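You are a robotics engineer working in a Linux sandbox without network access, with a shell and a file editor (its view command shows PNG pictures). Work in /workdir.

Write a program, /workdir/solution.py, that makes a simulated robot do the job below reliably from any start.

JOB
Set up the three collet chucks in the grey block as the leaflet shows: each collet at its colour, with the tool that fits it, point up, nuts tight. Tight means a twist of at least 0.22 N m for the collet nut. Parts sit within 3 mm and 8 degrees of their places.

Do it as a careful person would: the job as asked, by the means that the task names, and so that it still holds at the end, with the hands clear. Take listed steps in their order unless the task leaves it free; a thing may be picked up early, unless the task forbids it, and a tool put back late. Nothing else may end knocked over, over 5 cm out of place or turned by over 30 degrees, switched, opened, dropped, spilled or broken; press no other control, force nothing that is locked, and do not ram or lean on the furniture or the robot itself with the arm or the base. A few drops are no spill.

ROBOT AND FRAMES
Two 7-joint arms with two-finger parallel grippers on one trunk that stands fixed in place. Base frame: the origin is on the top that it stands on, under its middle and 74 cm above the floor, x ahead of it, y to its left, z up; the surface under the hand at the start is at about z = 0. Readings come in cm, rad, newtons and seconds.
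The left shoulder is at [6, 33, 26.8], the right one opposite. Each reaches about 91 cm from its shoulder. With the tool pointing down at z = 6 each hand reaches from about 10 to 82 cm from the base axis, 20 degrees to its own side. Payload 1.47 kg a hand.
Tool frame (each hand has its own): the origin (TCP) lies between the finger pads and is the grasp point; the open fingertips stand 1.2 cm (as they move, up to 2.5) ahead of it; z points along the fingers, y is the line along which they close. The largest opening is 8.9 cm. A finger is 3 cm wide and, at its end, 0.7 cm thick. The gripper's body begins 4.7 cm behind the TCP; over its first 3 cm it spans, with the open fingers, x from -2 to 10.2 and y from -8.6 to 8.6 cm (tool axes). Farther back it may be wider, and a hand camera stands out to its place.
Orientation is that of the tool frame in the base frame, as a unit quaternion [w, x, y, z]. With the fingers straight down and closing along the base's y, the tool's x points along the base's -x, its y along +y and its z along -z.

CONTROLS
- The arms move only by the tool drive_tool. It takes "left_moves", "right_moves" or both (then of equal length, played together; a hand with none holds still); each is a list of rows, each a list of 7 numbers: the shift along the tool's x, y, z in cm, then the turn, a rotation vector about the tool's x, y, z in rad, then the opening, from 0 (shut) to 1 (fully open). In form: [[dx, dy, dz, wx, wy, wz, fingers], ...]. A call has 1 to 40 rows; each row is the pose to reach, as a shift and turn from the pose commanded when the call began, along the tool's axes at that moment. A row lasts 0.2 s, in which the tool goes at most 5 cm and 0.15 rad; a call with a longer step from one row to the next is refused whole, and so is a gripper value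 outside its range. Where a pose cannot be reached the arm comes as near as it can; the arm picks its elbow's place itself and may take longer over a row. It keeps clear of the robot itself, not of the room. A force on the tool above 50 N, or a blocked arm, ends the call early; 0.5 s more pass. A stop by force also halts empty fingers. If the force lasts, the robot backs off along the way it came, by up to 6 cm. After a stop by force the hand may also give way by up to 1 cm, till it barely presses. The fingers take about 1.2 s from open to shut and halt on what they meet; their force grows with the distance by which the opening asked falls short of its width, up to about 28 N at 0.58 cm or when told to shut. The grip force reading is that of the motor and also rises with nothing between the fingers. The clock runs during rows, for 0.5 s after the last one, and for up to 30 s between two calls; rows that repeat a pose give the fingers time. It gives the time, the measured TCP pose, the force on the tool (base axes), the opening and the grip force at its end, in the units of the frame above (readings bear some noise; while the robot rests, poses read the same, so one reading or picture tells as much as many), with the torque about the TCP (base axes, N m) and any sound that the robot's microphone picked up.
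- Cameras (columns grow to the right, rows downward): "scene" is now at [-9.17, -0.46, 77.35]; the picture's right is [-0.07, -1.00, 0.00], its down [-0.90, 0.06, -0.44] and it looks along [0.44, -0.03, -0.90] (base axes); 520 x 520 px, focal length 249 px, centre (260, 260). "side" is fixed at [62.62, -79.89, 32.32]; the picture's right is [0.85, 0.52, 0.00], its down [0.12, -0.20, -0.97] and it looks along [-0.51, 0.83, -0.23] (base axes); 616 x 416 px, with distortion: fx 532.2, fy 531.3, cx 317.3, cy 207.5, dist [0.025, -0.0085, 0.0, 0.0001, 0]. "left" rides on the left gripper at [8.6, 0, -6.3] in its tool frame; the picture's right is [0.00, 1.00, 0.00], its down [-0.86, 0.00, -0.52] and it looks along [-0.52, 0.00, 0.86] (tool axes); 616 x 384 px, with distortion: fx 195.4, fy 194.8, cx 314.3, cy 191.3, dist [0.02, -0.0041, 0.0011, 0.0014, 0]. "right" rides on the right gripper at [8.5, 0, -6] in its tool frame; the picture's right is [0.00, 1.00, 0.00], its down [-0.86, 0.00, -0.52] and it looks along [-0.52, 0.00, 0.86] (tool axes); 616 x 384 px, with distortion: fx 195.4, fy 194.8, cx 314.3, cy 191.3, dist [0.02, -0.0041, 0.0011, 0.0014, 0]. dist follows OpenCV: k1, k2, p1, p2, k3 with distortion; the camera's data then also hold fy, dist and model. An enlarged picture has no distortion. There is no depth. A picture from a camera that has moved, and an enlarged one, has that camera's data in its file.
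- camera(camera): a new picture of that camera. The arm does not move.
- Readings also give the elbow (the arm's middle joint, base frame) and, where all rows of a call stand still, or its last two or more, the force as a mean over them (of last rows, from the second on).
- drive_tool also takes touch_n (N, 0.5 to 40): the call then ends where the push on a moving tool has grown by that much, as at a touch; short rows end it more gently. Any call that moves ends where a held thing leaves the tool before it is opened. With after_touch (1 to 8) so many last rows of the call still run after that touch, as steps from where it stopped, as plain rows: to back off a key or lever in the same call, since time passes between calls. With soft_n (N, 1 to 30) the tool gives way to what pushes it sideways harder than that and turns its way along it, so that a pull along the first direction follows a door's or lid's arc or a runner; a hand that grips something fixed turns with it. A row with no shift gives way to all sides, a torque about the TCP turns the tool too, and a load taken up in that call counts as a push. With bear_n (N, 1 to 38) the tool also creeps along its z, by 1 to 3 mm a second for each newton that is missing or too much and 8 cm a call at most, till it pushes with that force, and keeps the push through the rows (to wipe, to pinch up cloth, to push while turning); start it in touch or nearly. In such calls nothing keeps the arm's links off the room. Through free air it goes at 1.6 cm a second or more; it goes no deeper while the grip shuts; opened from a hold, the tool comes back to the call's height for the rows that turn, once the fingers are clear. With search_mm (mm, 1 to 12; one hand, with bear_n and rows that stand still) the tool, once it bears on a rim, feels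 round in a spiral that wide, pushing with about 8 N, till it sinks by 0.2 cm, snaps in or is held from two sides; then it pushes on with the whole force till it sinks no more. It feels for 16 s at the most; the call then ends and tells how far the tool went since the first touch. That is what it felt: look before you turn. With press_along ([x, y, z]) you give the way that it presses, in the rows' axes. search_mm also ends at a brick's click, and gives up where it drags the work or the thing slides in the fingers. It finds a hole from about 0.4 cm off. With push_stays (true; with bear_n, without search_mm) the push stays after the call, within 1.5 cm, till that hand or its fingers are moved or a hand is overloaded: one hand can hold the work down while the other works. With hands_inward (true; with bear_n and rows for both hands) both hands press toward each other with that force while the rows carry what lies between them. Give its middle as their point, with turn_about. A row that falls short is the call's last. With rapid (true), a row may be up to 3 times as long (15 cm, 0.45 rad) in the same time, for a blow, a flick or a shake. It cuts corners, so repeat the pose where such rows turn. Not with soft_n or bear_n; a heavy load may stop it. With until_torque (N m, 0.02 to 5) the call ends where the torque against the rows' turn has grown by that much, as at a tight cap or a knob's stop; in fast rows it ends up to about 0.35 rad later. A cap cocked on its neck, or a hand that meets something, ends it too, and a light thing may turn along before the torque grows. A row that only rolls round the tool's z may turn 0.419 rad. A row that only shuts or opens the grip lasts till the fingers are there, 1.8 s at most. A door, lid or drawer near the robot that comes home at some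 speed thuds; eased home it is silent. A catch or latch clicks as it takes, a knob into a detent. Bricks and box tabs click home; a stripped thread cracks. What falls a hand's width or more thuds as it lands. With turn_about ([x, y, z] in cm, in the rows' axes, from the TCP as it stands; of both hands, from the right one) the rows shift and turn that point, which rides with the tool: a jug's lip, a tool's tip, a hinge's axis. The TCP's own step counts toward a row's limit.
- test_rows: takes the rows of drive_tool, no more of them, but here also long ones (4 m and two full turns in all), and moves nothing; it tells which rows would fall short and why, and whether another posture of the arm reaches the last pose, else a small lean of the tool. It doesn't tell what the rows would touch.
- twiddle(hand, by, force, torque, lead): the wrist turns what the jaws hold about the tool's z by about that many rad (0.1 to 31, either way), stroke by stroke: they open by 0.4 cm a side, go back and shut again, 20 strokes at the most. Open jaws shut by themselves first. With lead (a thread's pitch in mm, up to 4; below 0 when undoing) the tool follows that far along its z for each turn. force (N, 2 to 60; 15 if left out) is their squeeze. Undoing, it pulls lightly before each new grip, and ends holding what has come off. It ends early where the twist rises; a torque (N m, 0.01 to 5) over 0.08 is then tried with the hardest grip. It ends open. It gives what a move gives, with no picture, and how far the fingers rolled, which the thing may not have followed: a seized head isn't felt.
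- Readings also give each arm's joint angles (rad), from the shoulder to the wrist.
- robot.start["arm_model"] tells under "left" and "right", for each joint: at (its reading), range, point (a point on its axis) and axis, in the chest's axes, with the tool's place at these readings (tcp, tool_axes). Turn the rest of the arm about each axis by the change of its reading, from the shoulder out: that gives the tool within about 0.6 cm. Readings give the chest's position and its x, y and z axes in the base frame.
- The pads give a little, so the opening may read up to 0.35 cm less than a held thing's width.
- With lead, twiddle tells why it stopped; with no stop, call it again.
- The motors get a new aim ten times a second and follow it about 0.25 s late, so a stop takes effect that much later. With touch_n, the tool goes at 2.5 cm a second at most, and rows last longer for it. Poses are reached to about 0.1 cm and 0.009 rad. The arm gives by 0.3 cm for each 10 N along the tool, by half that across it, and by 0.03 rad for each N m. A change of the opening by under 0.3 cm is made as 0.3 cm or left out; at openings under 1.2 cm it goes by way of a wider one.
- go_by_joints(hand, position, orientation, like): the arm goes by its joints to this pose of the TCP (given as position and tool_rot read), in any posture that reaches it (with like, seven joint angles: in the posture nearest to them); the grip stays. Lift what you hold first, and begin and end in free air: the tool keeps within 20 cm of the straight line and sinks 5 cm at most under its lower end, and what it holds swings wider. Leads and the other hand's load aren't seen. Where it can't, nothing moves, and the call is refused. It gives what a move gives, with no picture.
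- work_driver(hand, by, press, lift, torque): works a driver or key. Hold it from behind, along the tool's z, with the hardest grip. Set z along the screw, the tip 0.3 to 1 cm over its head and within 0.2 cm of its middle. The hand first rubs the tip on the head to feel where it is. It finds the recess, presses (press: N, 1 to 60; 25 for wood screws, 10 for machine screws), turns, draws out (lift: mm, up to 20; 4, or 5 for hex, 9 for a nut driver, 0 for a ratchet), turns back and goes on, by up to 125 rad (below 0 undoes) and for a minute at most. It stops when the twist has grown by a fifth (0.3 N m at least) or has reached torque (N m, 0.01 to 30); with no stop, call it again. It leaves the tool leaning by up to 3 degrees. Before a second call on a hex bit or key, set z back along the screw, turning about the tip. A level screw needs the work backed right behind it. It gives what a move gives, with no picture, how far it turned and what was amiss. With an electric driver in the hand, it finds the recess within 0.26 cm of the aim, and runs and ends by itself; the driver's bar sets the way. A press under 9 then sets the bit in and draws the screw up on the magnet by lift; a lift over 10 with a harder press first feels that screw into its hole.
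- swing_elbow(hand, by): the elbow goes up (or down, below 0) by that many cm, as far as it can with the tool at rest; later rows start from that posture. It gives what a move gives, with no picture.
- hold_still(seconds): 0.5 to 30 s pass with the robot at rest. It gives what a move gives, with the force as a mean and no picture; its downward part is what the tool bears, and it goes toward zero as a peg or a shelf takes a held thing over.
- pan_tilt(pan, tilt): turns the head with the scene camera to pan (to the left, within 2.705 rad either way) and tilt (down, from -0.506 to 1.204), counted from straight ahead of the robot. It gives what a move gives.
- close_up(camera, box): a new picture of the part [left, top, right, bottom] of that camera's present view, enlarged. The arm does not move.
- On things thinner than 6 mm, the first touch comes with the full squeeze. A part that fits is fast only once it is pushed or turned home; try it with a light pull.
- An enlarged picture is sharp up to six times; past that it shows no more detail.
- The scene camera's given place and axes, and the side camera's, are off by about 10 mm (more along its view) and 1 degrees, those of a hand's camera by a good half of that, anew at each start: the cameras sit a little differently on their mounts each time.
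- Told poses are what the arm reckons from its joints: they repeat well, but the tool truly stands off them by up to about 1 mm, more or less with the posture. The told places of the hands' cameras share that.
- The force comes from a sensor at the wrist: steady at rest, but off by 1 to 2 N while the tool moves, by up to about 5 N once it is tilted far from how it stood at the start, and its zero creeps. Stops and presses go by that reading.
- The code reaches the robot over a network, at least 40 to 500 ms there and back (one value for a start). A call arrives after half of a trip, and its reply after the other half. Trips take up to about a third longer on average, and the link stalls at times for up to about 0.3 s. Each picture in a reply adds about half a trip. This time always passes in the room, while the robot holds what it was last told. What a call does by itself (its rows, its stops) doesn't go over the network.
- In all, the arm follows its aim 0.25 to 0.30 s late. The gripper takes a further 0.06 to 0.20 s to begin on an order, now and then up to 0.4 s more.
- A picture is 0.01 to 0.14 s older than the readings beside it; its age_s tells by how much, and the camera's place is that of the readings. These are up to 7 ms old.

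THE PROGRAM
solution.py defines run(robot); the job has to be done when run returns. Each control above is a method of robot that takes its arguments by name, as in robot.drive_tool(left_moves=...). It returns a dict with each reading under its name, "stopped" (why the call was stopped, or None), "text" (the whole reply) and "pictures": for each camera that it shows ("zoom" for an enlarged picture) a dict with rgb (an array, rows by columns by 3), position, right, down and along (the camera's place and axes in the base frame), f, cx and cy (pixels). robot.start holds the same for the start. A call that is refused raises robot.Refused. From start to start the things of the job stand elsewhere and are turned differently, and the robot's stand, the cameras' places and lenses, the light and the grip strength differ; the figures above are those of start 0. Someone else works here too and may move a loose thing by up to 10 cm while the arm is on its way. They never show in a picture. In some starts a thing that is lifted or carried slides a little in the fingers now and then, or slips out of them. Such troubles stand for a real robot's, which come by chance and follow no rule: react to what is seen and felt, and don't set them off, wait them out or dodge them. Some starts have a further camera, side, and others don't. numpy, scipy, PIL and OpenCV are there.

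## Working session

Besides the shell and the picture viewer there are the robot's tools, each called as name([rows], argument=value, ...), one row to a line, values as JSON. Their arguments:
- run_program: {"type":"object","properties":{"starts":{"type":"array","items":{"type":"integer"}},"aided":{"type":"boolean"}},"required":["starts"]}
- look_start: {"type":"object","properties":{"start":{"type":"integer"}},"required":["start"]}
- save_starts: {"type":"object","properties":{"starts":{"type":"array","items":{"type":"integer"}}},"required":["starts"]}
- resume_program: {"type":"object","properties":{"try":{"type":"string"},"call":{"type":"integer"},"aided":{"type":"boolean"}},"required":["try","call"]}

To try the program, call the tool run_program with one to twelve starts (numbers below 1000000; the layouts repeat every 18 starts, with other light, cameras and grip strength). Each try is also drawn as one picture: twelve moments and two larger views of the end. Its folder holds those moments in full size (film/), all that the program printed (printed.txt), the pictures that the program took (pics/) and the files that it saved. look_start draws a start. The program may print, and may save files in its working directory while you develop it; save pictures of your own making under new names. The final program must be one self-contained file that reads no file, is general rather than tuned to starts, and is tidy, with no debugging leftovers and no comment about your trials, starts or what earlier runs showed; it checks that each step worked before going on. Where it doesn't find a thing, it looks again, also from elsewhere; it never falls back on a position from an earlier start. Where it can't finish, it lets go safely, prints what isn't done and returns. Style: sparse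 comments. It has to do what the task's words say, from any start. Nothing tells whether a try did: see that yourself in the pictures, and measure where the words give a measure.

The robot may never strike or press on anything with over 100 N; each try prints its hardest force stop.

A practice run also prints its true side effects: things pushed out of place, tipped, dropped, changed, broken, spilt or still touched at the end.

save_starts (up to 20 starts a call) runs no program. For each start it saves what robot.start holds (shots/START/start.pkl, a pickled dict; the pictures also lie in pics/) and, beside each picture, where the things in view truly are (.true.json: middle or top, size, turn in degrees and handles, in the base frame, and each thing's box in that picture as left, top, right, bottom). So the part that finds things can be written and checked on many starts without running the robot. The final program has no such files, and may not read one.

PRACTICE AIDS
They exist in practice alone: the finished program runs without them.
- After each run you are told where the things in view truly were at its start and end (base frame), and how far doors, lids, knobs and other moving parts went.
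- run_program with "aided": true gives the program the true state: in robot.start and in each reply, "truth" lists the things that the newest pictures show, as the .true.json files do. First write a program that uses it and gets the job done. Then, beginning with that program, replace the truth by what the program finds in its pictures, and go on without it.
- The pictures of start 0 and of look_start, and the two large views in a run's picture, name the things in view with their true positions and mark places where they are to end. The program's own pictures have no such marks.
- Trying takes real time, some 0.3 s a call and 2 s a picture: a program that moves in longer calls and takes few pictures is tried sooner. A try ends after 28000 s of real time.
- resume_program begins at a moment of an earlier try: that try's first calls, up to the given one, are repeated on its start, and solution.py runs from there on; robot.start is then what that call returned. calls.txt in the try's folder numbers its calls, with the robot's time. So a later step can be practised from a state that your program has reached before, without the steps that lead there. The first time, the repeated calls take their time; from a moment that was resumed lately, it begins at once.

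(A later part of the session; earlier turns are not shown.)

run_program(starts=[201,219,237,220,223,227,232,216,230,222,226,218], aided=true)

```text
start 201: the program ran to its end; ended at 1102 s after 307 calls; force stops 0; side effects: none; picture: runs/037_start201/film.png
truly, at the start (base frame, cm): collet chuck middle [13.0, -1.0, 4.8], turned -78.0 degrees; red collet middle [10.4, -43.0, 1.7], turned -157.0 degrees; gold drill middle [41.1, -53.5, 4.9], turned -84.0 degrees; collet chuck middle [43.3, -5.3, 4.8], turned 174.0 degrees; blue collet middle [2.4, -60.3, 1.7], turned 170.0 degrees; silver reamer middle [41.6, -58.3, 4.9], turned -84.0 degrees; collet chuck middle [39.1, -22.6, 4.8], turned 92.0 degrees; yellow collet middle [17.1, -41.1, 1.7], turned -111.0 degrees; black tap middle [40.6, -48.7, 4.9], turned -84.0 degrees; collet nut middle [29.7, -37.3, 1.0], turned -92.0 degrees; collet nut middle [33.3, -57.9, 1.0], turned 2.0 degrees; collet nut middle [38.7, -66.2, 1.0], turned -124.0 degrees; chuck carrier block middle [25.5, -1.0, 2.7], turned -90.0 degrees
truly, at the end (base frame, cm): collet chuck middle [22.0, -30.0, 5.4], turned -92.0 degrees; red collet middle [22.0, -22.5, 9.5], turned -89.0 degrees; gold drill middle [22.0, -22.5, 11.0], turned -48.0 degrees; collet chuck middle [22.0, -37.5, 5.4], turned -92.0 degrees; blue collet middle [22.0, -30.0, 9.5], turned -31.0 degrees; silver reamer middle [22.0, -30.1, 11.0], turned -18.0 degrees; collet chuck middle [22.0, -22.5, 5.4], turned 91.0 degrees; yellow collet middle [22.1, -37.5, 9.5], turned -60.0 degrees; black tap middle [22.1, -37.5, 11.0], turned -52.0 degrees; collet nut middle [22.0, -22.5, 10.6], turned -55.0 degrees; collet nut middle [22.0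, -30.0, 10.6], turned -47.0 degrees; collet nut middle [22.0, -37.5, 10.6], turned -99.0 degrees
blue: the nut has to be taken anew for the blue place
All three chucks are set up.

start 219: the program ran to its end; ended at 2177 s after 1110 calls; force stops 1, the hardest at 56 N; side effects: none; picture: runs/037_start219/film.png
truly, at the start (base frame, cm): collet chuck middle [13.0, -1.0, 4.8], turned -78.0 degrees; red collet middle [10.4, -43.0, 1.7], turned -157.0 degrees; gold drill middle [41.1, -53.5, 4.9], turned -84.0 degrees; collet chuck middle [43.3, -5.3, 4.8], turned 174.0 degrees; blue collet middle [2.4, -60.3, 1.7], turned 170.0 degrees; silver reamer middle [41.6, -58.2, 4.9], turned -84.0 degrees; collet chuck middle [39.1, -22.6, 4.8], turned 92.0 degrees; yellow collet middle [17.1, -41.1, 1.7], turned -111.0 degrees; black tap middle [40.6, -48.7, 4.9], turned -84.0 degrees; collet nut middle [29.7, -37.3, 1.0], turned -92.0 degrees; collet nut middle [33.3, -57.8, 1.0], turned 2.0 degrees; collet nut middle [38.7, -66.2, 1.0], turned -124.0 degrees; chuck carrier block middle [25.5, -1.0, 2.7], turned -90.0 degrees
truly, at the end (base frame, cm): collet chuck middle [22.0, -30.0, 5.4], turned -91.0 degrees; red collet middle [22.0, -22.4, 9.5], turned -88.0 degrees; gold drill middle [22.0, -22.4, 11.0], turned -48.0 degrees; collet chuck middle [22.0, -37.5, 5.4], turned 89.0 degrees; blue collet middle [22.0, -29.9, 9.5], turned 149.0 degrees; silver reamer middle [22.0, -29.8, 11.0], turned -83.0 degrees; collet chuck middle [22.0, -22.5, 5.4], turned 88.0 degrees; yellow collet middle [22.0, -37.4, 9.5], turned -31.0 degrees; black tap middle [22.0, -37.4, 11.0], turned -80.0 degrees; collet nut middle [22.0, -22.5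, 10.6], turned -48.0 degrees; collet nut middle [22.0, -29.9, 10.6], turned 60.0 degrees; collet nut middle [22.0, -37.5, 10.6], turned -83.0 degrees
blue: the blue collet has to be taken anew for the blue place
blue: the blue collet slipped out of the fingers
blue: the blue collet does not go in at blue
yellow: the yellow collet could not be gripped where it was
yellow: the yellow collet could not be gripped where it was
yellow: the yellow collet could not be gripped where it was
yellow: the yellow collet could not be gripped where it was
yellow: the yellow collet could not be gripped where it was
yellow: the yellow collet could not be gripped where it was
yellow: the right hand was stopped on its way
yellow: the yellow collet could not be gripped where it was
yellow: the yellow collet could not be gripped where it was
yellow: the yellow collet could not be gripped where it was
yellow: the fingers met something at the yellow collet
All three chucks are set up.

start 237: the program ran to its end; ended at 1122 s after 337 calls; force stops 0; side effects: none; picture: runs/037_start237/film.png
truly, at the start (base frame, cm): collet chuck middle [13.0, -1.0, 4.8], turned -78.0 degrees; red collet middle [10.4, -43.0, 1.7], turned -157.0 degrees; gold drill middle [41.1, -53.5, 4.9], turned -84.0 degrees; collet chuck middle [43.3, -5.3, 4.8], turned 174.0 degrees; blue collet middle [2.4, -60.3, 1.7], turned 170.0 degrees; silver reamer middle [41.6, -58.2, 4.9], turned -84.0 degrees; collet chuck middle [39.1, -22.6, 4.8], turned 92.0 degrees; yellow collet middle [17.1, -41.1, 1.7], turned -111.0 degrees; black tap middle [40.6, -48.7, 4.9], turned -84.0 degrees; collet nut middle [29.7, -37.3, 1.0], turned -92.0 degrees; collet nut middle [33.3, -57.8,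 1.0], turned 2.0 degrees; collet nut middle [38.7, -66.2, 1.0], turned -124.0 degrees; chuck carrier block middle [25.5, -1.0, 2.7], turned -90.0 degrees; collet chuck leaflet middle [57.5, -37.7, 13.3], turned -86.0 degrees
truly, at the end (base frame, cm): collet chuck middle [22.0, -30.0, 5.4], turned -92.0 degrees; red collet middle [22.0, -22.5, 9.5], turned -88.0 degrees; gold drill middle [22.0, -22.5, 11.0], turned -48.0 degrees; collet chuck middle [22.0, -37.5, 5.4], turned -92.0 degrees; blue collet middle [22.0, -29.9, 9.5], turned -12.0 degrees; silver reamer middle [22.0, -29.9, 11.0], turned -62.0 degrees; collet chuck middle [22.0, -22.5, 5.4], turned -92.0 degrees; yellow collet middle [22.1, -37.4, 9.5], turned -34.0 degrees; black tap middle [22.1, -37.4, 11.0], turned -83.0 degrees; collet nut middle [22.0, -22.5, 10.6], turned -61.0 degrees; collet nut middle [22.0, -29.9, 10.6], turned 134.0 degrees; collet nut middle [22.0, -37.4, 10.6], turned -87.0 degrees
yellow: the nut is not where it was
All three chucks are set up.

start 220: the program ran to its end; ended at 1062 s after 306 calls; force stops 0; side effects: none; picture: runs/037_start220/film.png
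truly, at the start (base frame, cm): collet chuck middle [47.1, 5.5, 4.8], turned 158.0 degrees; red collet middle [13.0, -49.6, 1.7], turned -122.0 degrees; gold drill middle [44.3, -54.2, 4.9], turned -103.0 degrees; collet chuck middle [28.6, 5.1, 2.2], turned -72.0 degrees; blue collet middle [35.0, -56.4, 1.7], turned 89.0 degrees; silver reamer middle [43.2, -58.9, 4.9], turned -103.0 degrees; collet chuck middle [26.4, -4.9, 2.2], turned 56.0 degrees; yellow collet middle [34.9, -41.6, 1.7], turned 64.0 degrees; black tap middle [45.3, -49.5, 4.9], turned -103.0 degrees; collet nut middle [17.5, -39.9, 1.0], turned -19.0 degrees; collet nut middle [32.0, -50.6, 1.0], turned -83.0 degrees; collet nut middle [40.4, -66.3, 1.0], turned -118.0 degrees; collet chuck leaflet middle [57.6, -23.9, 13.3], turned -92.0 degrees; chuck carrier block middle [17.9, 7.5, 2.7], turned -68.0 degrees; drill block middle [44.3, -54.2, 1.5], turned -103.0 degrees
truly, at the end (base frame, cm): collet chuck middle [27.0, -32.5, 5.4], turned 88.0 degrees; red collet middle [27.0, -17.5, 9.5], turned -50.0 degrees; gold drill middle [27.0, -17.6, 11.0], turned -32.0 degrees; collet chuck middle [27.0, -17.5, 5.4], turned -92.0 degrees; blue collet middle [27.0, -24.9, 9.5], turned 148.0 degrees; silver reamer middle [27.0, -24.9, 11.0], turned -47.0 degrees; collet chuck middle [27.0, -25.0, 5.4], turned -92.0 degrees; yellow collet middle [27.0, -32.4, 9.5], turned 179.0 degrees; black tap middle [27.0, -32.4, 11.0], turned -122.0 degrees; collet nut middle [27.0, -17.5, 10.6], turned 1.0 degrees; collet nut middle [27.0, -32.5, 10.6], turned -16.0 degrees; collet nut middle [27.0, -25.0, 10.6], turned -87.0 degrees
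red: the chuck is not where it was
yellow: the black tap slipped out of the fingers
blue: the fingers did not close on the nut
All three chucks are set up.

start 223: the program ran to its end; ended at 941 s after 295 calls; force stops 0; side effects: none; picture: runs/037_start223/film.png
truly, at the start (base frame, cm): collet chuck middle [37.6, 27.7, 4.8], turned 177.0 degrees; red collet middle [7.1, -24.9, 1.7], turned -93.0 degrees; gold drill middle [39.5, -39.2, 4.9], turned -101.0 degrees; collet chuck middle [32.1, 6.2, 4.8], turned -87.0 degrees; blue collet middle [18.5, -41.8, 1.7], turned 134.0 degrees; silver reamer middle [38.5, -43.9, 4.9], turned -101.0 degrees; collet chuck middle [18.7, 8.4, 2.2], turned -98.0 degrees; yellow collet middle [18.3, -33.4, 1.7], turned -15.0 degrees; black tap middle [40.4, -34.5, 4.9], turned -101.0 degrees; collet nut middle [33.1, -24.3, 1.0], turned 175.0 degrees; collet nut middle [26.4, -31.6, 1.0], turned 99.0 degrees; collet nut middle [33.0, -54.7, 1.0], turned 42.0 degrees; chuck carrier block middle [25.5, 19.0, 2.7], turned -90.0 degrees; collet chuck leaflet middle [58.0, -7.7, 13.3], turned -92.0 degrees; drill block middle [39.5, -39.2, 1.5], turned -101.0 degrees
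truly, at the end (base frame, cm): collet chuck middle [22.0, -17.5, 5.4], turned -92.0 degrees; red collet middle [22.0, -2.5, 9.5], turned -92.0 degrees; gold drill middle [22.0, -2.5, 11.0], turned -38.0 degrees; collet chuck middle [22.0, -10.0, 5.4], turned -89.0 degrees; blue collet middle [22.0, -10.0, 9.5], turned -179.0 degrees; silver reamer middle [22.0, -10.0, 11.0], turned -45.0 degrees; collet chuck middle [22.0, -2.5, 5.4], turned -92.0 degrees; yellow collet middle [22.0, -17.4, 9.5], turned 11.0 degrees; black tap middle [22.0, -17.4, 11.0], turned -62.0 degrees; collet nut middle [22.0, -2.5, 10.6], turned -170.0 degrees; collet nut middle [22.0, -10.0, 10.6], turned 133.0 degrees; collet nut middle [22.0, -17.5, 10.6], turned 85.0 degrees
red: the chuck stands too high
All three chucks are set up.

start 227: the program ran to its end; ended at 1100 s after 364 calls; force stops 0; side effects: none; picture: runs/037_start227/film.png
truly, at the start (base frame, cm): collet chuck middle [18.0, 24.3, 2.2], turned -102.0 degrees; red collet middle [21.4, -41.3, 1.7], turned -81.0 degrees; gold drill middle [38.4, -29.8, 4.9], turned -97.0 degrees; collet chuck middle [36.0, 14.2, 4.8], turned 6.0 degrees; blue collet middle [26.7, -47.4, 1.7], turned 83.0 degrees; silver reamer middle [37.8, -34.5, 4.9], turned -97.0 degrees; collet chuck middle [37.4, 0.7, 2.2], turned -46.0 degrees; yellow collet middle [15.3, -22.8, 1.7], turned 50.0 degrees; black tap middle [38.9, -25.0, 4.9], turned -97.0 degrees; collet nut middle [19.4, -29.0, 1.0], turned -63.0 degrees; collet nut middle [31.4, -46.1, 1.0], turned -177.0 degrees; collet nut middle [32.6, -52.6, 1.0], turned -142.0 degrees; chuck carrier block middle [27.9, 15.4, 2.7], turned -85.0 degrees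; collet chuck leaflet middle [56.0, -21.3, 13.3], turned -83.0 degrees; drill block middle [38.4, -29.8, 1.5], turned -97.0 degrees
truly, at the end (base frame, cm): collet chuck middle [27.0, -15.0, 5.4], turned -92.0 degrees; red collet middle [27.0, -7.5, 9.5], turned -12.0 degrees; gold drill middle [27.0, -7.5, 11.0], turned -61.0 degrees; collet chuck middle [27.0, -22.5, 5.4], turned -92.0 degrees; blue collet middle [27.0, -15.1, 9.5], turned 151.0 degrees; silver reamer middle [27.0, -15.1, 11.0], turned -49.0 degrees; collet chuck middle [27.0, -7.5, 5.4], turned -92.0 degrees; yellow collet middle [27.0, -22.5, 9.5], turned 56.0 degrees; black tap middle [27.0, -22.5, 11.0], turned -75.0 degrees; collet nut middle [27.0, -7.5, 10.6], turned -29.0 degrees; collet nut middle [27.0, -15.1, 10.6], turned -131.0 degrees; collet nut middle [27.0, -22.4, 10.6], turned -109.0 degrees
red: the chuck stands too high
blue: something is in the way to the chuck
blue: the chuck has to be taken anew for the blue place
All three chucks are set up.

start 232: the program ran to its end; ended at 1044 s after 325 calls; force stops 0; side effects: none; picture: runs/037_start232/film.png
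truly, at the start (base frame, cm): collet chuck middle [43.6, 29.4, 4.8], turned 59.0 degrees; red collet middle [30.3, -33.4, 1.7], turned 109.0 degrees; gold drill middle [47.5, -28.1, 4.9], turned -69.0 degrees; collet chuck middle [48.3, 10.4, 4.8], turned -148.0 degrees; blue collet middle [15.1, -39.0, 1.7], turned 124.0 degrees; silver reamer middle [49.2, -32.6, 4.9], turned -69.0 degrees; collet chuck middle [26.2, 6.9, 2.3], turned -158.0 degrees; yellow collet middle [15.5, -25.9, 1.7], turned 138.0 degrees; black tap middle [45.8, -23.6, 4.9], turned -69.0 degrees; collet nut middle [17.4, -17.5, 1.0], turned -142.0 degrees; collet nut middle [30.8, -28.2, 1.0], turned -73.0 degrees; collet nut middle [35.6, -47.2, 1.0], turned -2.0 degrees; chuck carrier block middle [30.5, 19.3, 2.7], turned -90.0 degrees; collet chuck leaflet middle [64.0, -13.5, 13.3], turned -90.0 degrees; drill block middle [47.5, -28.1, 1.5], turned -69.0 degrees
truly, at the end (base frame, cm): collet chuck middle [27.0, -10.0, 5.4], turned 88.0 degrees; red collet middle [27.0, -2.5, 9.5], turned 141.0 degrees; gold drill middle [27.0, -2.5, 11.0], turned -8.0 degrees; collet chuck middle [27.0, -2.5, 5.4], turned -92.0 degrees; blue collet middle [27.0, -10.0, 9.5], turned 179.0 degrees; silver reamer middle [27.0, -10.0, 11.0], turned -5.0 degrees; collet chuck middle [27.0, -17.5, 5.4], turned -92.0 degrees; yellow collet middle [27.0, -17.5, 9.5], turned 138.0 degrees; black tap middle [27.1, -17.5, 11.0], turned -31.0 degrees; collet nut middle [27.0, -2.4, 10.6], turned -140.0 degrees; collet nut middle [27.0, -10.0, 10.6], turned -43.0 degrees; collet nut middle [27.0, -17.5, 10.6], turned 28.0 degrees
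blue: the chuck slipped out of the fingers
yellow: the chuck has to be taken anew for the yellow place
yellow: the chuck stands too high
All three chucks are set up.

start 216: the program ran to its end; ended at 1078 s after 352 calls; force stops 0; side effects: none; picture: runs/037_start216/film.png
truly, at the start (base frame, cm): collet chuck middle [14.3, 20.5, 4.8], turned -136.0 degrees; red collet middle [25.8, -27.1, 1.7], turned 135.0 degrees; gold drill middle [45.8, -33.2, 4.9], turned -95.0 degrees; collet chuck middle [22.0, 19.7, 4.8], turned 158.0 degrees; blue collet middle [19.3, -36.3, 1.7], turned 56.0 degrees; silver reamer middle [45.3, -37.9, 4.9], turned -95.0 degrees; collet chuck middle [20.7, 10.9, 2.2], turned 33.0 degrees; yellow collet middle [7.5, -14.3, 1.7], turned 96.0 degrees; black tap middle [46.2, -28.4, 4.9], turned -95.0 degrees; collet nut middle [17.9, -19.4, 1.0], turned 176.0 degrees; collet nut middle [37.6, -26.4, 1.0], turned 49.0 degrees; collet nut middle [28.3, -34.3, 1.0], turned -47.0 degrees; collet chuck leaflet middle [53.6, 1.2, 13.3], turned -106.0 degrees; drill block middle [45.8, -33.2, 1.5], turned -95.0 degrees; chuck carrier block middle [30.5, 24.0, 2.7], turned -90.0 degrees
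truly, at the end (base frame, cm): collet chuck middle [27.0, -5.0, 5.4], turned 88.0 degrees; red collet middle [27.0, 2.5, 9.5], turned 146.0 degrees; gold drill middle [27.1, 2.5, 11.0], turned -45.0 degrees; collet chuck middle [27.0, 2.5, 5.4], turned 88.0 degrees; blue collet middle [27.0, -4.9, 9.5], turned 72.0 degrees; silver reamer middle [27.0, -4.9, 11.0], turned -47.0 degrees; collet chuck middle [27.0, -12.5, 5.4], turned -92.0 degrees; yellow collet middle [27.0, -12.5, 9.5], turned 90.0 degrees; black tap middle [27.0, -12.5, 11.0], turned -76.0 degrees; collet nut middle [27.0, 2.5, 10.6], turned -109.0 degrees; collet nut middle [27.0, -4.9, 10.6], turned 63.0 degrees; collet nut middle [27.0, -12.5, 10.6], turned -15.0 degrees
red: the chuck slipped out of the fingers
blue: the chuck stands too high
All three chucks are set up.

start 230: the program ran to its end; ended at 881 s after 296 calls; force stops 0; side effects: none; picture: runs/037_start230/film.png
truly, at the start (base frame, cm): collet chuck middle [29.6, 32.9, 4.8], turned -85.0 degrees; red collet middle [8.2, -18.8, 1.7], turned -177.0 degrees; gold drill middle [39.0, -29.8, 4.9], turned -74.0 degrees; collet chuck middle [25.2, 23.4, 4.8], turned 27.0 degrees; blue collet middle [21.7, -36.0, 1.7], turned 90.0 degrees; silver reamer middle [40.4, -34.4, 4.9], turned -74.0 degrees; collet chuck middle [49.7, 5.5, 2.3], turned -59.0 degrees; yellow collet middle [18.9, -23.2, 1.7], turned -117.0 degrees; black tap middle [37.7, -25.1, 4.9], turned -74.0 degrees; collet nut middle [29.0, -29.0, 1.0], turned -134.0 degrees; collet nut middle [28.5, -41.3, 1.0], turned 25.0 degrees; collet nut middle [19.9, -45.2, 1.0], turned 112.0 degrees; drill block middle [39.0, -29.8,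 1.5], turned -74.0 degrees; chuck carrier block middle [42.0, 8.1, 2.7], turned -88.0 degrees; collet chuck leaflet middle [65.6, -12.7, 13.3], turned -90.0 degrees
truly, at the end (base frame, cm): collet chuck middle [27.0, -17.5, 5.4], turned -92.0 degrees; red collet middle [27.0, -2.5, 9.5], turned -167.0 degrees; gold drill middle [27.0, -2.6, 11.0], turned -32.0 degrees; collet chuck middle [27.0, -10.0, 5.4], turned 88.0 degrees; blue collet middle [27.0, -10.0, 9.5], turned 132.0 degrees; silver reamer middle [27.0, -10.0, 11.0], turned -32.0 degrees; collet chuck middle [27.0, -2.5, 5.4], turned 88.0 degrees; yellow collet middle [27.0, -17.5, 9.5], turned -102.0 degrees; black tap middle [27.0, -17.5, 11.0], turned -62.0 degrees; collet nut middle [27.0, -2.5, 10.6], turned -88.0 degrees; collet nut middle [27.0, -10.0, 10.6], turned 68.0 degrees; collet nut middle [27.0, -17.5, 10.6], turned 153.0 degrees
red: the chuck stands too high
All three chucks are set up.

start 222: the program ran to its end; ended at 1118 s after 357 calls; force stops 0; side effects: none; picture: runs/037_start222/film.png
truly, at the start (base frame, cm): collet chuck middle [14.9, 21.7, 2.1], turned -119.0 degrees; red collet middle [17.6, -40.6, 1.7], turned 27.0 degrees; gold drill middle [36.7, -33.1, 4.9], turned -72.0 degrees; collet chuck middle [28.4, 6.3, 4.8], turned 23.0 degrees; blue collet middle [17.5, -50.2, 1.7], turned -7.0 degrees; silver reamer middle [38.2, -37.7, 4.9], turned -72.0 degrees; collet chuck middle [32.0, -7.5, 4.8], turned -98.0 degrees; yellow collet middle [4.2, -19.7, 1.7], turned 110.0 degrees; black tap middle [35.2, -28.5, 4.9], turned -72.0 degrees; collet nut middle [28.0, -32.7, 1.0], turned 98.0 degrees; collet nut middle [22.9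, -40.7, 1.0], turned -6.0 degrees; collet nut middle [26.7, -52.7, 1.0], turned 160.0 degrees; collet chuck leaflet middle [55.5, -12.3, 13.3], turned -97.0 degrees; chuck carrier block middle [15.4, 7.4, 2.7], turned -81.0 degrees
truly, at the end (base frame, cm): collet chuck middle [22.0, -27.5, 5.4], turned -92.0 degrees; red collet middle [22.0, -12.5, 9.5], turned 99.0 degrees; gold drill middle [21.9, -12.6, 11.0], turned -32.0 degrees; collet chuck middle [22.0, -20.0, 5.4], turned 88.0 degrees; blue collet middle [22.0, -20.0, 9.5], turned 57.0 degrees; silver reamer middle [22.1, -20.0, 11.0], turned -51.0 degrees; collet chuck middle [22.0, -12.5, 5.4], turned -92.0 degrees; yellow collet middle [22.0, -27.4, 9.5], turned 46.0 degrees; black tap middle [22.0, -27.5, 11.0], turned -61.0 degrees; collet nut middle [22.0, -12.5, 10.6], turned 127.0 degrees; collet nut middle [22.0, -19.9, 10.6], turned 21.0 degrees; collet nut middle [22.0, -27.5, 10.6], turned -150.0 degrees
red: the chuck is not where it was
yellow: the nut is not where it was
All three chucks are set up.

start 226: the program ran to its end; ended at 858 s after 311 calls; force stops 0; side effects: none; picture: runs/037_start226/film.png
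truly, at the start (base frame, cm): collet chuck middle [23.5, 40.6, 5.4], turned -82.0 degrees; red collet middle [4.9, -12.2, 1.7], turned -134.0 degrees; gold drill middle [44.2, -21.3, 4.9], turned -74.0 degrees; collet chuck middle [39.7, 25.1, 4.8], turned -105.0 degrees; blue collet middle [7.8, -20.1, 1.7], turned -74.0 degrees; silver reamer middle [45.6, -25.9, 4.9], turned -74.0 degrees; collet chuck middle [22.7, 18.6, 2.3], turned 93.0 degrees; yellow collet middle [14.3, -5.6, 1.7], turned -118.0 degrees; black tap middle [42.9, -16.7, 4.9], turned -74.0 degrees; collet nut middle [40.3, -6.8, 1.0], turned 97.0 degrees; collet nut middle [27.9, -23.3, 1.0], turned -139.0 degrees; collet nut middle [35.6, -37.1, 1.0], turned -161.0 degrees; collet chuck leaflet middle [55.7, 12.8, 13.3], turned -93.0 degrees; chuck carrier block middle [24.4, 33.9, 2.7], turned -82.0 degrees; drill block middle [44.2, -21.3, 1.5], turned -74.0 degrees
truly, at the end (base frame, cm): collet chuck middle [27.0, 5.0, 5.4], turned -92.0 degrees; red collet middle [27.0, 12.5, 9.5], turned -107.0 degrees; gold drill middle [27.0, 12.5, 11.0], turned -34.0 degrees; collet chuck middle [27.0, 12.5, 5.4], turned -92.0 degrees; blue collet middle [26.9, 5.0, 9.5], turned -63.0 degrees; silver reamer middle [26.9, 5.0, 11.0], turned -23.0 degrees; collet chuck middle [27.0, -2.5, 5.4], turned 88.0 degrees; yellow collet middle [27.0, -2.5, 9.5], turned -104.0 degrees; black tap middle [27.0, -2.5, 11.0], turned -47.0 degrees; collet nut middle [27.0, 12.5, 10.6], turned 115.0 degrees; collet nut middle [27.0, 5.0, 10.6], turned -86.0 degrees; collet nut middle [27.0, -2.5, 10.6], turned -70.0 degrees
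blue: something is in the way to the blue collet
All three chucks are set up.

start 218: the program ran to its end; ended at 884 s after 269 calls; force stops 0; side effects: none; picture: runs/037_start218/film.png
truly, at the start (base frame, cm): collet chuck middle [39.8, 11.4, 4.8], turned 152.0 degrees; red collet middle [16.6, -33.8, 1.7], turned -151.0 degrees; gold drill middle [40.3, -37.9, 4.9], turned -92.0 degrees; collet chuck middle [18.9, 9.3, 5.4], turned -72.0 degrees; blue collet middle [15.9, -46.7, 1.7], turned 11.0 degrees; silver reamer middle [40.1, -42.7, 4.9], turned -92.0 degrees; collet chuck middle [40.4, 0.4, 4.8], turned -152.0 degrees; yellow collet middle [17.8, -25.7, 1.7], turned -82.0 degrees; black tap middle [40.4, -33.1, 4.9], turned -92.0 degrees; collet nut middle [46.9, -32.0, 1.0], turned 82.0 degrees; collet nut middle [23.0, -40.0, 1.0], turned -89.0 degrees; collet nut middle [47.9, -58.5, 1.0], turned 149.0 degrees; drill block middle [40.3, -37.9, 1.5], turned -92.0 degrees; chuck carrier block middle [18.9, 9.3, 2.7], turned -72.0 degrees; collet chuck leaflet middle [64.8, -21.8, 13.3], turned -91.0 degrees
truly, at the end (base frame, cm): collet chuck middle [27.0, -27.5, 5.4], turned 88.0 degrees; red collet middle [27.0, -12.5, 9.5], turned -136.0 degrees; gold drill middle [27.0, -12.5, 11.0], turned -43.0 degrees; collet chuck middle [27.0, -20.0, 5.4], turned -92.0 degrees; blue collet middle [27.0, -20.0, 9.5], turned 83.0 degrees; silver reamer middle [27.1, -19.9, 11.0], turned -47.0 degrees; collet chuck middle [27.0, -12.5, 5.4], turned 88.0 degrees; yellow collet middle [27.0, -27.5, 9.5], turned 179.0 degrees; black tap middle [27.0, -27.5, 11.0], turned -76.0 degrees; collet nut middle [27.0, -27.5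, 10.6], turned 70.0 degrees; collet nut middle [27.0, -12.5, 10.6], turned -59.0 degrees; collet nut middle [27.0, -20.0, 10.6], turned 179.0 degrees
blue: the nut is not where it was
All three chucks are set up.
```

```bash
cd /workdir; awk '/===== fill blue 1/,/===== fill red 2/' runs/037_start219/say.txt | grep -v "TEST\|REFUSED" | cut -c1-230 | head -150; grep -c "TEST" runs/037_start219/say.txt; grep -c REFUSED runs/037_start219/say.txt
```

```text
[91 p22 427s] ===== fill blue 1
[93 p22 454s] go approach right [  2.2 -60.3   4.7] yaw 75 pitch 0 cost 0.0
[95 p23 457s] observe eye [  0. -69.  23.] missing []
[97 p24 463s]  refine blue collet sup 0.94 [  2.38 -60.33   0.  ] true-est [0.02 0.03 0.  ] tilt 0/0.0
[105 p24 486s] go insert right FAILED
[105 p24 486s] !! blue: the blue collet has to be taken anew for the blue place
[106 p25 488s]  fit blue collet sup 0.62 foot [  2.37 -60.23  12.07] d [-0.04 -0.   -0.02] deg [ 0.  -1.5 -0. ]
[106 p25 498s]  fit blue collet sup 0.61 foot [  2.37 -60.23  12.07] d [-0.04 -0.   -0.47] deg [ 0.  -1.5 -0. ]
[106 p25 498s]  GRIP prior true-est [-0.07 -0.03  0.05] tilt 0/0.0 | post true-est [-0.07 -0.03  0.05] tilt 0/0.0
[114 p25 520s] STOPPED drive_tool stopped in row 18 (right hand): the held thing left the tool; the commanded pose is now the measured one 8.87 0.0
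[114 p25 520s] ['heard: thud']
[115 p25 522s] !! blue: the blue collet slipped out of the fingers
[120 p25 529s] go look right [ 32.3 -26.4  28.1] yaw 120 pitch 15 cost 0.2
[122 p26 532s]  refine grey block sup 0.87 [ 22.07 -30.06  -0.  ] 
[122 p26 533s] observe eye [ 36. -32.  36.] missing []
[124 p26 540s] go approach right [ 33.5 -42.5   3. ] yaw -125 pitch 15 cost 2.9
[126 p27 549s] observe eye [ 37. -37.  22.] missing []
[128 p28 554s]  refine blue collet sup 0.85 [ 35.43 -39.52   1.  ] true-est [-0.02 -0.05 -0.  ] tilt 90/90.0
[133 p28 568s] go insert right [ 23.4 -28.6  12.6] yaw -135 pitch -75 cost 0.3
[134 p29 570s]  fit blue collet sup 0.55 foot [ 21.85 -30.16  17.37] d [-0.34 -0.02  0.22] deg [ 0.   3.2 -0.2]
[134 p29 570s]  fit blue collet sup 0.82 foot [ 21.3  -30.64  17.77] d [-1.35 -0.07  0.71] deg [ 0.1 -9.  -0.4]
[134 p29 570s]  GRIP prior true-est [-0.1   0.04 -0.01] tilt 0/0.2 | post true-est [ 0.63  0.04 -0.45] tilt 0/7.2
[134 p29 570s]  fit stack sup 0.83 foot [ 22.33 -29.59  -0.  ] d [0.27 0.4  0.  ] deg [ 0.   0.  -0.8]
[136 p29 574s] go insert right [ 23.8 -28.2  12.3] yaw -136 pitch -68 cost 0.4
[137 p30 575s]  fit blue collet sup 0.72 foot [ 22.14 -30.01  16.14] d [0.04 0.12 0.06] deg [-0.2 -3.7  0.4]
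[137 p30 576s]  fit blue collet sup 0.76 foot [ 22.59 -29.41  15.79] d [ 0.22  0.   -0.66] deg [ 0.   1.1 -0. ]
[137 p30 576s]  GRIP prior true-est [ 0.64  0.   -0.51] tilt 7/0.2 | post true-est [ 0.62  0.   -0.52] tilt 7/0.2
[137 p30 576s]  fit stack sup 0.69 foot [ 21.94 -30.09  -0.  ] d [-0.1  -0.19  0.  ] deg [0.  0.  0.7]
[138 p30 583s]  feel False tcp [ 23.74 -28.26  13.97] foot [ 22.05 -29.95  10.71] F [0.8, -1.0, 2.4] w 1.95
[139 p30 604s] SEARCH [7.99, 67.94, 32.05] [24.1, -28.53, 13.95] ['the right tool went since the first touch: [0.35, -0.27, -0.01]'] None
[142 p30 610s] go insert right [ 23.8 -28.3  12.3] yaw -135 pitch -68 cost 0.4
[143 p31 611s]  fit blue collet sup 0.73 foot [ 21.8  -30.1   16.16] d [-0.22 -0.09  0.31] deg [ 0.1  0.7 -0.3]
[143 p31 611s]  fit blue collet sup 0.80 foot [ 22.39 -29.66  15.86] d [-0.08  0.01 -0.42] deg [-0.   6.8 -0. ]
[143 p31 611s]  GRIP prior true-est [ 0.58 -0.09 -0.44] tilt 4/0.1 | post true-est [ 0.57 -0.09 -0.48] tilt 4/0.1
[143 p31 611s]  fit stack sup 0.80 foot [ 21.96 -30.08  -0.  ] d [-0.11 -0.13  0.  ] deg [0.  0.  0.3]
[144 p31 617s]  feel False tcp [ 23.76 -28.23  13.89] foot [ 22.05 -29.96  10.61] F [0.8, -1.4, 2.4] w 1.95
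[145 p31 639s] SEARCH [7.99, 67.94, 32.05] [23.53, -28.52, 13.84] ['the right tool went since the first touch: [-0.22, -0.32, -0.07]'] None
[148 p31 647s] go insert right [ 23.8 -28.2  12.3] yaw -135 pitch -68 cost 0.4
[149 p32 648s]  fit blue collet sup 0.70 foot [ 21.77 -30.17  16.27] d [-0.28 -0.09  0.29] deg [ 0.   1.5 -0.2]
[149 p32 648s]  fit blue collet sup 0.82 foot [ 22.37 -29.74  15.94] d [-0.12  0.03 -0.44] deg [-0.   6.8  0. ]
[149 p32 648s]  GRIP prior true-est [ 0.52 -0.04 -0.46] tilt 4/0.1 | post true-est [ 0.44 -0.04 -0.5 ] tilt 4/0.1
[149 p32 648s]  fit stack sup 0.76 foot [ 21.98 -30.07  -0.  ] d [-0.08 -0.11  0.  ] deg [0.  0.  0.1]
[150 p32 654s]  feel False tcp [ 23.79 -28.24  13.87] foot [ 22.07 -29.98  10.5 ] F [0.8, -1.4, 2.5] w 1.92
[151 p32 677s] SEARCH [7.99, 67.94, 32.05] [24.26, -28.75, 13.87] ['the right tool went since the first touch: [0.45, -0.53, 0.01]'] None
[152 p32 680s] !! blue: the blue collet does not go in at blue
[153 p33 681s]  fit blue collet sup 0.80 foot [ 22.79 -30.36  15.72] d [ 0.3   0.   -0.37] deg [ 0.3  5.  -0.1]
[153 p33 684s]  fit blue collet sup 0.79 foot [ 22.79 -30.36  15.72] d [-0.12  0.   -0.54] deg [ 0.3  5.1 -0.1]
[153 p33 684s]  GRIP prior true-est [ 0.45  0.05 -0.43] tilt 2/0.2 | post true-est [ 0.41  0.05 -0.44] tilt 2/0.2
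[156 p33 695s] go free_hand right [ 36.  -22.3   3.4] yaw 90 pitch 22 cost 3.5
[157 p33 703s]  feel False tcp [ 36.03 -22.28   2.91] foot [ 36.04 -25.69   0.47] F [-0.4, -0.5, 1.4] w 1.92
[161 p33 709s] go approach right [ 36.  -22.2   3. ] yaw 90 pitch 15 cost 2.9
[163 p34 710s]  refine grey block sup 0.66 [ 22.29 -30.06  -0.  ] 
[163 p34 711s] observe eye [ 36. -29.  22.] missing []
[165 p35 714s]  refine blue collet sup 0.77 [ 36.01 -25.85   1.  ] true-est [-0.    0.05 -0.  ] tilt 90/90.0
[170 p35 727s] go insert right [ 23.7 -30.9  12.5] yaw 150 pitch -75 cost 0.4
[171 p36 728s]  fit blue collet sup 0.86 foot [ 21.75 -29.79  17.41] d [-0.34  0.04  0.3 ] deg [-0.1  3.3  0.4]
[171 p36 728s]  GRIP prior true-est [-0.07  0.02  0.08] tilt 0/0.2 | post true-est [-0.03  0.02  0.05] tilt 0/0.2
[171 p36 728s]  fit stack sup 0.72 foot [ 22.29 -30.09  -0.  ] d [ 0.22 -0.11 -0.  ] deg [0.  0.  0.3]
[172 p36 736s]  feel False tcp [ 23.8  -30.93  12.35] foot [ 22.09 -29.97   8.88] F [-0.5, -2.4, 1.8] w 1.92
[175 p37 740s]  SIGHT False blue collet sup 0.70 dz -0.06 true-est [0.05 0.03 0.11] tilt 1/0.0
[175 p37 740s] ===== fill yellow 1
[179 p37 746s] go look right [ 21.1 -37.9  12.6] yaw -30 pitch 30 cost 1.0
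[181 p38 749s]  refine grey block sup 0.88 [ 21.96 -29.93  -0.  ] 
[181 p38 749s] observe eye [ 17. -36.  22.] missing []
[181 p38 749s] !! yellow: the yellow collet could not be gripped where it was
[181 p38 750s] go drag right FAILED
[186 p38 760s] go look left [ 24.9 -22.2  26.3] yaw 60 pitch 30 cost 2.2
[196 p42 768s] mount [ 9.02  0.19 -6.8 ] 0.97
[197 p43 770s] go drag left FAILED
[197 p43 770s] DRAG False yellow collet [('yellow collet', [17.1, -41.1, 1.7], 0)]
[197 p43 770s] !! yellow: the yellow collet could not be gripped where it was
[202 p43 780s] go look right [ 23.2 -34.7  50.4] yaw -150 pitch 0 cost 2.6
[203 p44 780s]  refine grey block sup 0.62 [ 22.25 -29.95  -0.  ] 
[203 p44 782s] observe eye [ 30. -30.  56.] missing []
[210 p44 792s] go approach right FAILED
[212 p44 795s] go approach left FAILED
[224 p44 805s] go approach right FAILED
[226 p44 807s] go approach left FAILED
[261 p44 843s] go approach right FAILED
[263 p44 846s] go approach left FAILED
[298 p44 878s] go approach right FAILED
[300 p44 882s] go approach left FAILED
[304 p44 886s] go look right [ 20.9 -46.7  27.4] yaw -60 pitch 15 cost 2.0
[305 p45 887s]  refine grey block sup 0.91 [ 21.9  -29.86  -0.  ] 
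[305 p45 887s] observe eye [ 17. -41.  35.] missing []
[305 p45 887s] !! yellow: the yellow collet could not be gripped where it was
[312 p45 898s] go approach right FAILED
[314 p45 900s] go approach left FAILED
[323 p45 911s] go approach right FAILED
[325 p45 912s] go approach left FAILED
[370 p45 972s] go approach right FAILED
[372 p45 975s] go approach left FAILED
[408 p45 1020s] go approach right FAILED
[410 p45 1022s] go approach left FAILED
[412 p45 1024s] go drag right FAILED
[414 p45 1026s] go drag left FAILED
[414 p45 1026s] DRAG False yellow collet [('yellow collet', [17.1, -41.1, 1.7], 0)]
[414 p45 1026s] !! yellow: the yellow collet could not be gripped where it was
[418 p45 1031s] go look right [ 19.1 -44.   38.1] yaw 30 pitch 0 cost 1.6
[419 p46 1032s]  refine grey block sup 0.84 [ 21.91 -30.06  -0.  ] 
[419 p46 1032s] observe eye [ 12. -49.  44.] missing ['yellow collet']
[421 p46 1035s] go look right [ 20.8 -11.9  33.4] yaw 60 pitch 30 cost 2.3
[422 p47 1036s]  refine grey block sup 0.90 [ 21.95 -30.13  -0.  ] 
[422 p47 1036s] observe eye [ 19. -16.  43.] missing []
[428 p47 1043s] go approach right FAILED
[430 p47 1046s] go approach left FAILED
[440 p47 1057s] go approach right FAILED
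[442 p47 1058s] go approach left FAILED
[459 p47 1078s] go approach right FAILED
[461 p47 1080s] go approach left FAILED
[478 p47 1101s] go approach right FAILED
[480 p47 1103s] go approach left FAILED
[484 p47 1108s] go look right [ 11.3 -52.2  17.2] yaw -120 pitch 30 cost 2.3
[485 p48 1109s]  refine grey block sup 0.93 [ 22.11 -29.87  -0.  ] 
[485 p48 1109s] observe eye [ 13. -48.  27.] missing []
[485 p48 1109s] !! yellow: the yellow collet could not be gripped where it was
[493 p48 1121s] go approach right FAILED
[495 p48 1124s] go approach left FAILED
[505 p48 1134s] go approach right FAILED
[507 p48 1136s] go approach left FAILED
[541 p48 1175s] go approach right FAILED
[543 p48 1177s] go approach left FAILED
[577 p48 1213s] go approach right FAILED
[579 p48 1215s] go approach left FAILED
[581 p48 1217s] go drag right FAILED
[583 p48 1219s] go drag left FAILED
[583 p48 1219s] DRAG False yellow collet [('yellow collet', [17.1, -41.1, 1.7], 0)]
[583 p48 1219s] !! yellow: the yellow collet could not be gripped where it was
[587 p48 1222s] go look right [ 20.8 -43.5  38.1] yaw -120 pitch 0 cost 1.6
[588 p49 1223s]  refine grey block sup 0.68 [ 22.08 -29.85  -0.  ] 
[588 p49 1223s] observe eye [ 25. -36.  44.] missing ['yellow collet']
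[590 p49 1226s] go look right [ 24.9 -24.   38.1] yaw -150 pitch 0 cost 1.6
[591 p50 1226s]  refine grey block sup 0.66 [ 22.2  -29.83  -0.  ] 
[591 p50 1227s] observe eye [ 32. -19.  44.] missing ['yellow collet']
[596 p50 1232s] go look right [ -0.4 -42.9  29.3] yaw 90 pitch 0 cost 0.8
[597 p51 1232s]  refine grey block sup 0.82 [ 22.   -30.23  -0.  ] 
[597 p51 1233s] observe eye [ -0. -51.  35.] missing ['yellow collet']
[599 p51 1236s] go look right [  4.3 -62.4  28.1] yaw 120 pitch 15 cost 0.2
[600 p52 1237s] observe eye [  8. -68.  36.] missing ['yellow collet']
[605 p52 1243s] go look left [ 15.3 -12.9  18.3] yaw 60 pitch 45 cost 3.5
[606 p53 1243s]  refine grey block sup 0.91 [ 21.93 -29.93  -0.  ] 
[606 p53 1245s] observe eye [ 14. -14.  29.] missing ['yellow collet']
[611 p53 1253s] go look right [ 46.  -29.   28.1] yaw 150 pitch 15 cost 3.5
[612 p54 1254s] observe eye [ 52. -32.  36.] missing ['yellow collet']
[615 p54 1257s] go look right [ 34.9 -84.   25.2] yaw 60 pitch 0 cost 0.3
[616 p55 1259s] observe eye [ 31. -91.  31.] missing ['yellow collet']
[618 p55 1264s] go look right [44.  -9.1 25.2] yaw 150 pitch 0 cost 0.7
[619 p56 1265s] observe eye [ 52. -13.  31.] missing ['yellow collet']
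[622 p56 1268s] go look right [ 16.5 -46.7  23.6] yaw -30 pitch 45 cost 2.5
[623 p57 1269s]  refine grey block sup 0.80 [ 21.84 -29.91  -0.  ] 
499
5
```

```bash
cd /workdir && awk '/===== fill yellow 1/,/===== fill red 2/' runs/037_start219/say.txt | grep "TEST\|REFUSED" | sed 's/^\[[^]]*\] //' | sed 's/[0-9.]\+/N/g' | sort | uniq -c | sort -rn | head; awk '/===== fill yellow 1/,/===== fill red 2/' runs/037_start219/say.txt | grep "TEST\|REFUSED" | head -30 | cut -c1-220; echo; awk '/===== fill yellow 1/,/===== fill red 2/' runs/037_start219/say.txt | grep -v "TEST\|FAILED\|observe\|go look\|refine grey" | cut -c1-250 | tail -42
```

```text
    320 TEST (row N: the arm would meet the robot's body; short by N cm and N rad; no clear posture reaches the last pose from here; it does with the tool tu
     81 TEST (row N: the arm would meet the robot's body; short by N cm and N rad; no clear posture reaches the last pose from here; it does with the tool tur
     42 TEST (row N: the arm would meet the robot's body; short by N cm and N rad; no clear posture reaches the last pose from here; it does with the tool t
     20 TEST (row N: joint N, N at its end (N is at the shoulder); short by N cm and N rad; no clear posture reaches the last pose from here; it does with t
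     11 TEST (row N: the arm would meet the robot's body; short by N cm and N rad; no clear posture reaches the last pose from here; it does with the tool turn
     10 TEST (row N: joint N, N at its end (N is at the shoulder); short by N cm and N rad; no clear posture reaches the last pose from here; it does with th
      4 TEST (row N: joint N at its end (N is at the shoulder); short by N cm and N rad; no clear posture reaches the last pose from here; it does with the t
      4 REFUSED go_by_joints [ N -N  N] it found no way there; nothing moved
      1 REFUSED go_by_joints [ N -N   N ] it found no way there; nothing moved
[204 p44 785s] TEST (row 20: the arm would meet the robot's body; short by 1.6 cm and 0.0 rad; no clear posture reaches the last pose from here; it does with the tool tur
[205 p44 787s] TEST (row 1: the arm would meet the robot's body; short by 22.2 cm and 0.419 rad; no clear posture reaches the last pose from here; it does with the tool t
[206 p44 787s] TEST (row 1: the arm would meet the robot's body; short by 22.2 cm and 0.419 rad; no clear posture reaches the last pose from here; it does with the tool t
[207 p44 788s] TEST (row 1: the arm would meet the robot's body; short by 5.2 cm and 0.314 rad; no clear posture reaches the last pose from here; it does with the tool tu
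[208 p44 790s] TEST (row 1: the arm would meet the robot's body; short by 5.2 cm and 0.314 rad; no clear posture reaches the last pose from here; it does with the tool tu
[209 p44 791s] TEST (row 1: the arm would meet the robot's body; short by 21.2 cm and 0.332 rad; no clear posture reaches the last pose from here; it does with the tool t
[210 p44 792s] TEST (row 1: the arm would meet the robot's body; short by 21.2 cm and 0.332 rad; no clear posture reaches the last pose from here; it does with the tool t
[215 p44 801s] TEST (row 20: the arm would meet the robot's body; short by 0.9 cm and 0.0 rad; no clear posture reaches the last pose from here; it does with the tool tur
[216 p44 802s] TEST (row 20: the arm would meet the robot's body; short by 2.5 cm and 0.0 rad; no clear posture reaches the last pose from here; it does with the tool tur
[218 p44 802s] REFUSED go_by_joints [ 15.5 -42.8  15.3] it found no way there; nothing moved
[219 p44 803s] TEST (row 1: the arm would meet the robot's body; short by 0.7 cm and 0.035 rad; no clear posture reaches the last pose from here; it does with the tool tu
[220 p44 803s] TEST (row 1: the arm would meet the robot's body; short by 1.4 cm and 0.035 rad; no clear posture reaches the last pose from here; it does with the tool tu
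[221 p44 804s] TEST (row 1: the arm would meet the robot's body; short by 0.7 cm and 0.035 rad; no clear posture reaches the last pose from here; it does with the tool tu
[222 p44 805s] TEST (row 1: the arm would meet the robot's body; short by 1.4 cm and 0.035 rad; no clear posture reaches the last pose from here; it does with the tool tu
[224 p44 805s] REFUSED go_by_joints [ 15.5 -42.8  15.3] it found no way there; nothing moved
[229 p44 812s] TEST (row 20: the arm would meet the robot's body; short by 1.1 cm and 0.0 rad; no clear posture reaches the last pose from here; it does with the tool tur
[231 p44 814s] REFUSED go_by_joints [ 15.5 -42.8  15.3] it found no way there; nothing moved
[233 p44 815s] REFUSED go_by_joints [ 15.5 -42.8  15.3] it found no way there; nothing moved
[237 p44 818s] TEST (row 1: the arm would meet the robot's body; short by 1.4 cm and 0.0 rad; no clear posture reaches the last pose from here; it does with the tool turn
[238 p44 819s] TEST (row 1: the arm would meet the robot's body; short by 1.6 cm and 0.017 rad; no clear posture reaches the last pose from here; it does with the tool tu
[239 p44 821s] TEST (row 1: the arm would meet the robot's body; short by 0.7 cm and 0.14 rad; no clear posture reaches the last pose from here; it does with the tool tur
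[240 p44 822s] TEST (row 1: the arm would meet the robot's body; short by 0.7 cm and 0.14 rad; no clear posture reaches the last pose from here; it does with the tool tur
[241 p44 823s] TEST (row 1: the arm would meet the robot's body; short by 1.6 cm and 0.017 rad; no clear posture reaches the last pose from here; it does with the tool tu
[242 p44 823s] TEST (row 1: the arm would meet the robot's body; short by 1.6 cm and 0.017 rad; no clear posture reaches the last pose from here; it does with the tool tu
[243 p44 824s] TEST (row 1: the arm would meet the robot's body; short by 0.7 cm and 0.14 rad; no clear posture reaches the last pose from here; it does with the tool tur
[244 p44 825s] TEST (row 1: the arm would meet the robot's body; short by 1.6 cm and 0.017 rad; no clear posture reaches the last pose from here; it does with the tool tu
[245 p44 826s] TEST (row 1: the arm would meet the robot's body; short by 0.7 cm and 0.14 rad; no clear posture reaches the last pose from here; it does with the tool tur
[246 p44 827s] TEST (row 1: the arm would meet the robot's body; short by 1.2 cm and 0.017 rad; no clear posture reaches the last pose from here; it does with the tool tu
[247 p44 828s] TEST (row 1: the arm would meet the robot's body; short by 1.4 cm and 0.0 rad; no clear posture reaches the last pose from here; it does with the tool turn
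[248 p44 829s] TEST (row 1: the arm would meet the robot's body; short by 1.4 cm and 0.0 rad; no clear posture reaches the last pose from here; it does with the tool turn

[233 p44 815s] REFUSED go_by_joints [ 15.5 -42.8  15.3] it found no way there; nothing moved
[305 p45 887s] !! yellow: the yellow collet could not be gripped where it was
[414 p45 1026s] DRAG False yellow collet [('yellow collet', [17.1, -41.1, 1.7], 0)]
[414 p45 1026s] !! yellow: the yellow collet could not be gripped where it was
[485 p48 1109s] !! yellow: the yellow collet could not be gripped where it was
[583 p48 1219s] DRAG False yellow collet [('yellow collet', [17.1, -41.1, 1.7], 0)]
[583 p48 1219s] !! yellow: the yellow collet could not be gripped where it was
[641 p61 1300s] STOPPED drive_tool stopped in row 3 (right hand): the force on the tool passed its limit at 56 N (the readings are from after the stop); the commanded pose is now the measured one 8.87 8.87
[641 p61 1300s] !! yellow: the right hand was stopped on its way
[641 p61 1300s] ===== fill yellow 1
[723 p65 1393s] !! yellow: the yellow collet could not be gripped where it was
[804 p65 1475s] DRAG False yellow collet [('yellow collet', [17.1, -41.1, 1.7], 0)]
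[804 p65 1475s] !! yellow: the yellow collet could not be gripped where it was
[851 p67 1541s] REFUSED go_by_joints [ 17.2 -41.   17. ] it found no way there; nothing moved
[927 p68 1646s] !! yellow: the yellow collet could not be gripped where it was
[940 p68 1664s] go approach right [ 17.2 -41.    5. ] yaw 30 pitch 15 cost 2.0
[944 p70 1672s]  refine yellow collet sup 0.70 [ 17.02 -41.11   0.  ] true-est [0.08 0.01 0.  ] tilt 0/0.0
[945 p70 1673s]  feel False tcp [ 17.28 -40.99   5.46] foot None F [0.6, -1.1, 0.3] w 3.56
[945 p70 1673s] !! yellow: the fingers met something at the yellow collet
[954 p70 1684s] go approach right [ 15.3 -42.8   3.3] yaw -135 pitch 50 cost 6.8
[958 p72 1689s]  refine yellow collet sup 0.62 [ 17.19 -41.07   0.  ] true-est [-0.09 -0.03  0.  ] tilt 0/0.0
[963 p72 1701s] go insert right [ 22.7 -40.1  12.3] yaw -75 pitch 50 cost 0.0
[964 p73 1702s]  fit yellow collet sup 0.52 foot [ 22.15 -37.66  14.12] d [ 0.27  0.02 -0.35] deg [-0.2  3.9 -0.2]
[964 p73 1705s]  fit yellow collet sup 0.57 foot [ 22.13 -37.62  14.1 ] d [ 0.62  0.02 -0.59] deg [-0.1  4.7 -0.1]
[964 p73 1705s]  GRIP prior true-est [-0.06 -0.06 -0.23] tilt 2/0.2 | post true-est [-0.06 -0.06 -0.23] tilt 2/0.2
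[964 p73 1705s]  fit stack sup 0.70 foot [ 22.07 -37.42  -0.  ] d [0.02 0.09 0.  ] deg [ 0.   0.  -6.3]
[966 p73 1711s] go insert right [ 23.1 -39.9  12.3] yaw -67 pitch 50 cost 0.0
[967 p74 1712s]  fit yellow collet sup 0.50 foot [ 22.17 -37.86  14.15] d [ 0.05 -0.08 -0.63] deg [ 1.  -2.1  1.1]
[967 p74 1715s]  fit yellow collet sup 0.59 foot [ 22.03 -37.3   14.11] d [ 0.72  0.02 -0.46] deg [-0.1  7.5 -0.1]
[967 p74 1715s]  GRIP prior true-est [-0.1  -0.08 -0.26] tilt 2/0.2 | post true-est [-0.13 -0.08 -0.25] tilt 2/6.2
[967 p74 1715s]  fit stack sup 0.80 foot [ 22.06 -37.4   -0.  ] d [-0.02  0.02  0.  ] deg [ 0.   0.  -0.5]
[969 p74 1721s] go insert right [ 23.6 -39.4  12.6] yaw -52 pitch 44 cost 0.0
[970 p75 1722s]  fit yellow collet sup 0.57 foot [ 21.76 -36.98  14.3 ] d [ 0.74  0.04 -0.07] deg [-0.5 10.4 -0.4]
[970 p75 1725s]  fit yellow collet sup 0.58 foot [ 21.89 -37.16  14.19] d [ 0.83  0.03 -0.47] deg [-0.4  6.6 -0.3]
[970 p75 1725s]  GRIP prior true-est [-0.2  -0.05 -0.29] tilt 5/0.4 | post true-est [-0.2  -0.05 -0.29] tilt 5/0.4
[970 p75 1725s]  fit stack sup 0.79 foot [ 21.99 -37.43  -0.  ] d [-0.07 -0.04  0.  ] deg [0.  0.  1.5]
[971 p75 1731s]  feel False tcp [ 23.59 -39.37  13.67] foot [ 21.99 -37.42  10.14] F [-0.3, -0.9, 0.4] w 2.01
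[972 p75 1738s] STOPPED drive_tool stopped in row 3 (right hand): it sank and bears again, or is held from two sides; the commanded pose is now the measured one 8.87 1.95
[972 p75 1738s] SEARCH [8.01, 68.01, 31.98] [23.43, -39.26, 12.34] ['the right tool went since the first touch: [-0.17, 0.1, -1.33]', 'stops so far: 1, the hardest at 56 N', 'stopped in row 3 (right hand): it sank and bears again, or is held from two
[975 p76 1742s]  SIGHT False yellow collet sup 0.65 dz 0.61 true-est [ 0.    0.   -0.56] tilt 1/0.0
[979 p77 1747s]  SIGHT False yellow collet sup 0.78 dz -0.14 true-est [-0.01 -0.    0.19] tilt 1/0.0
[979 p77 1747s] ===== fill red 2
```

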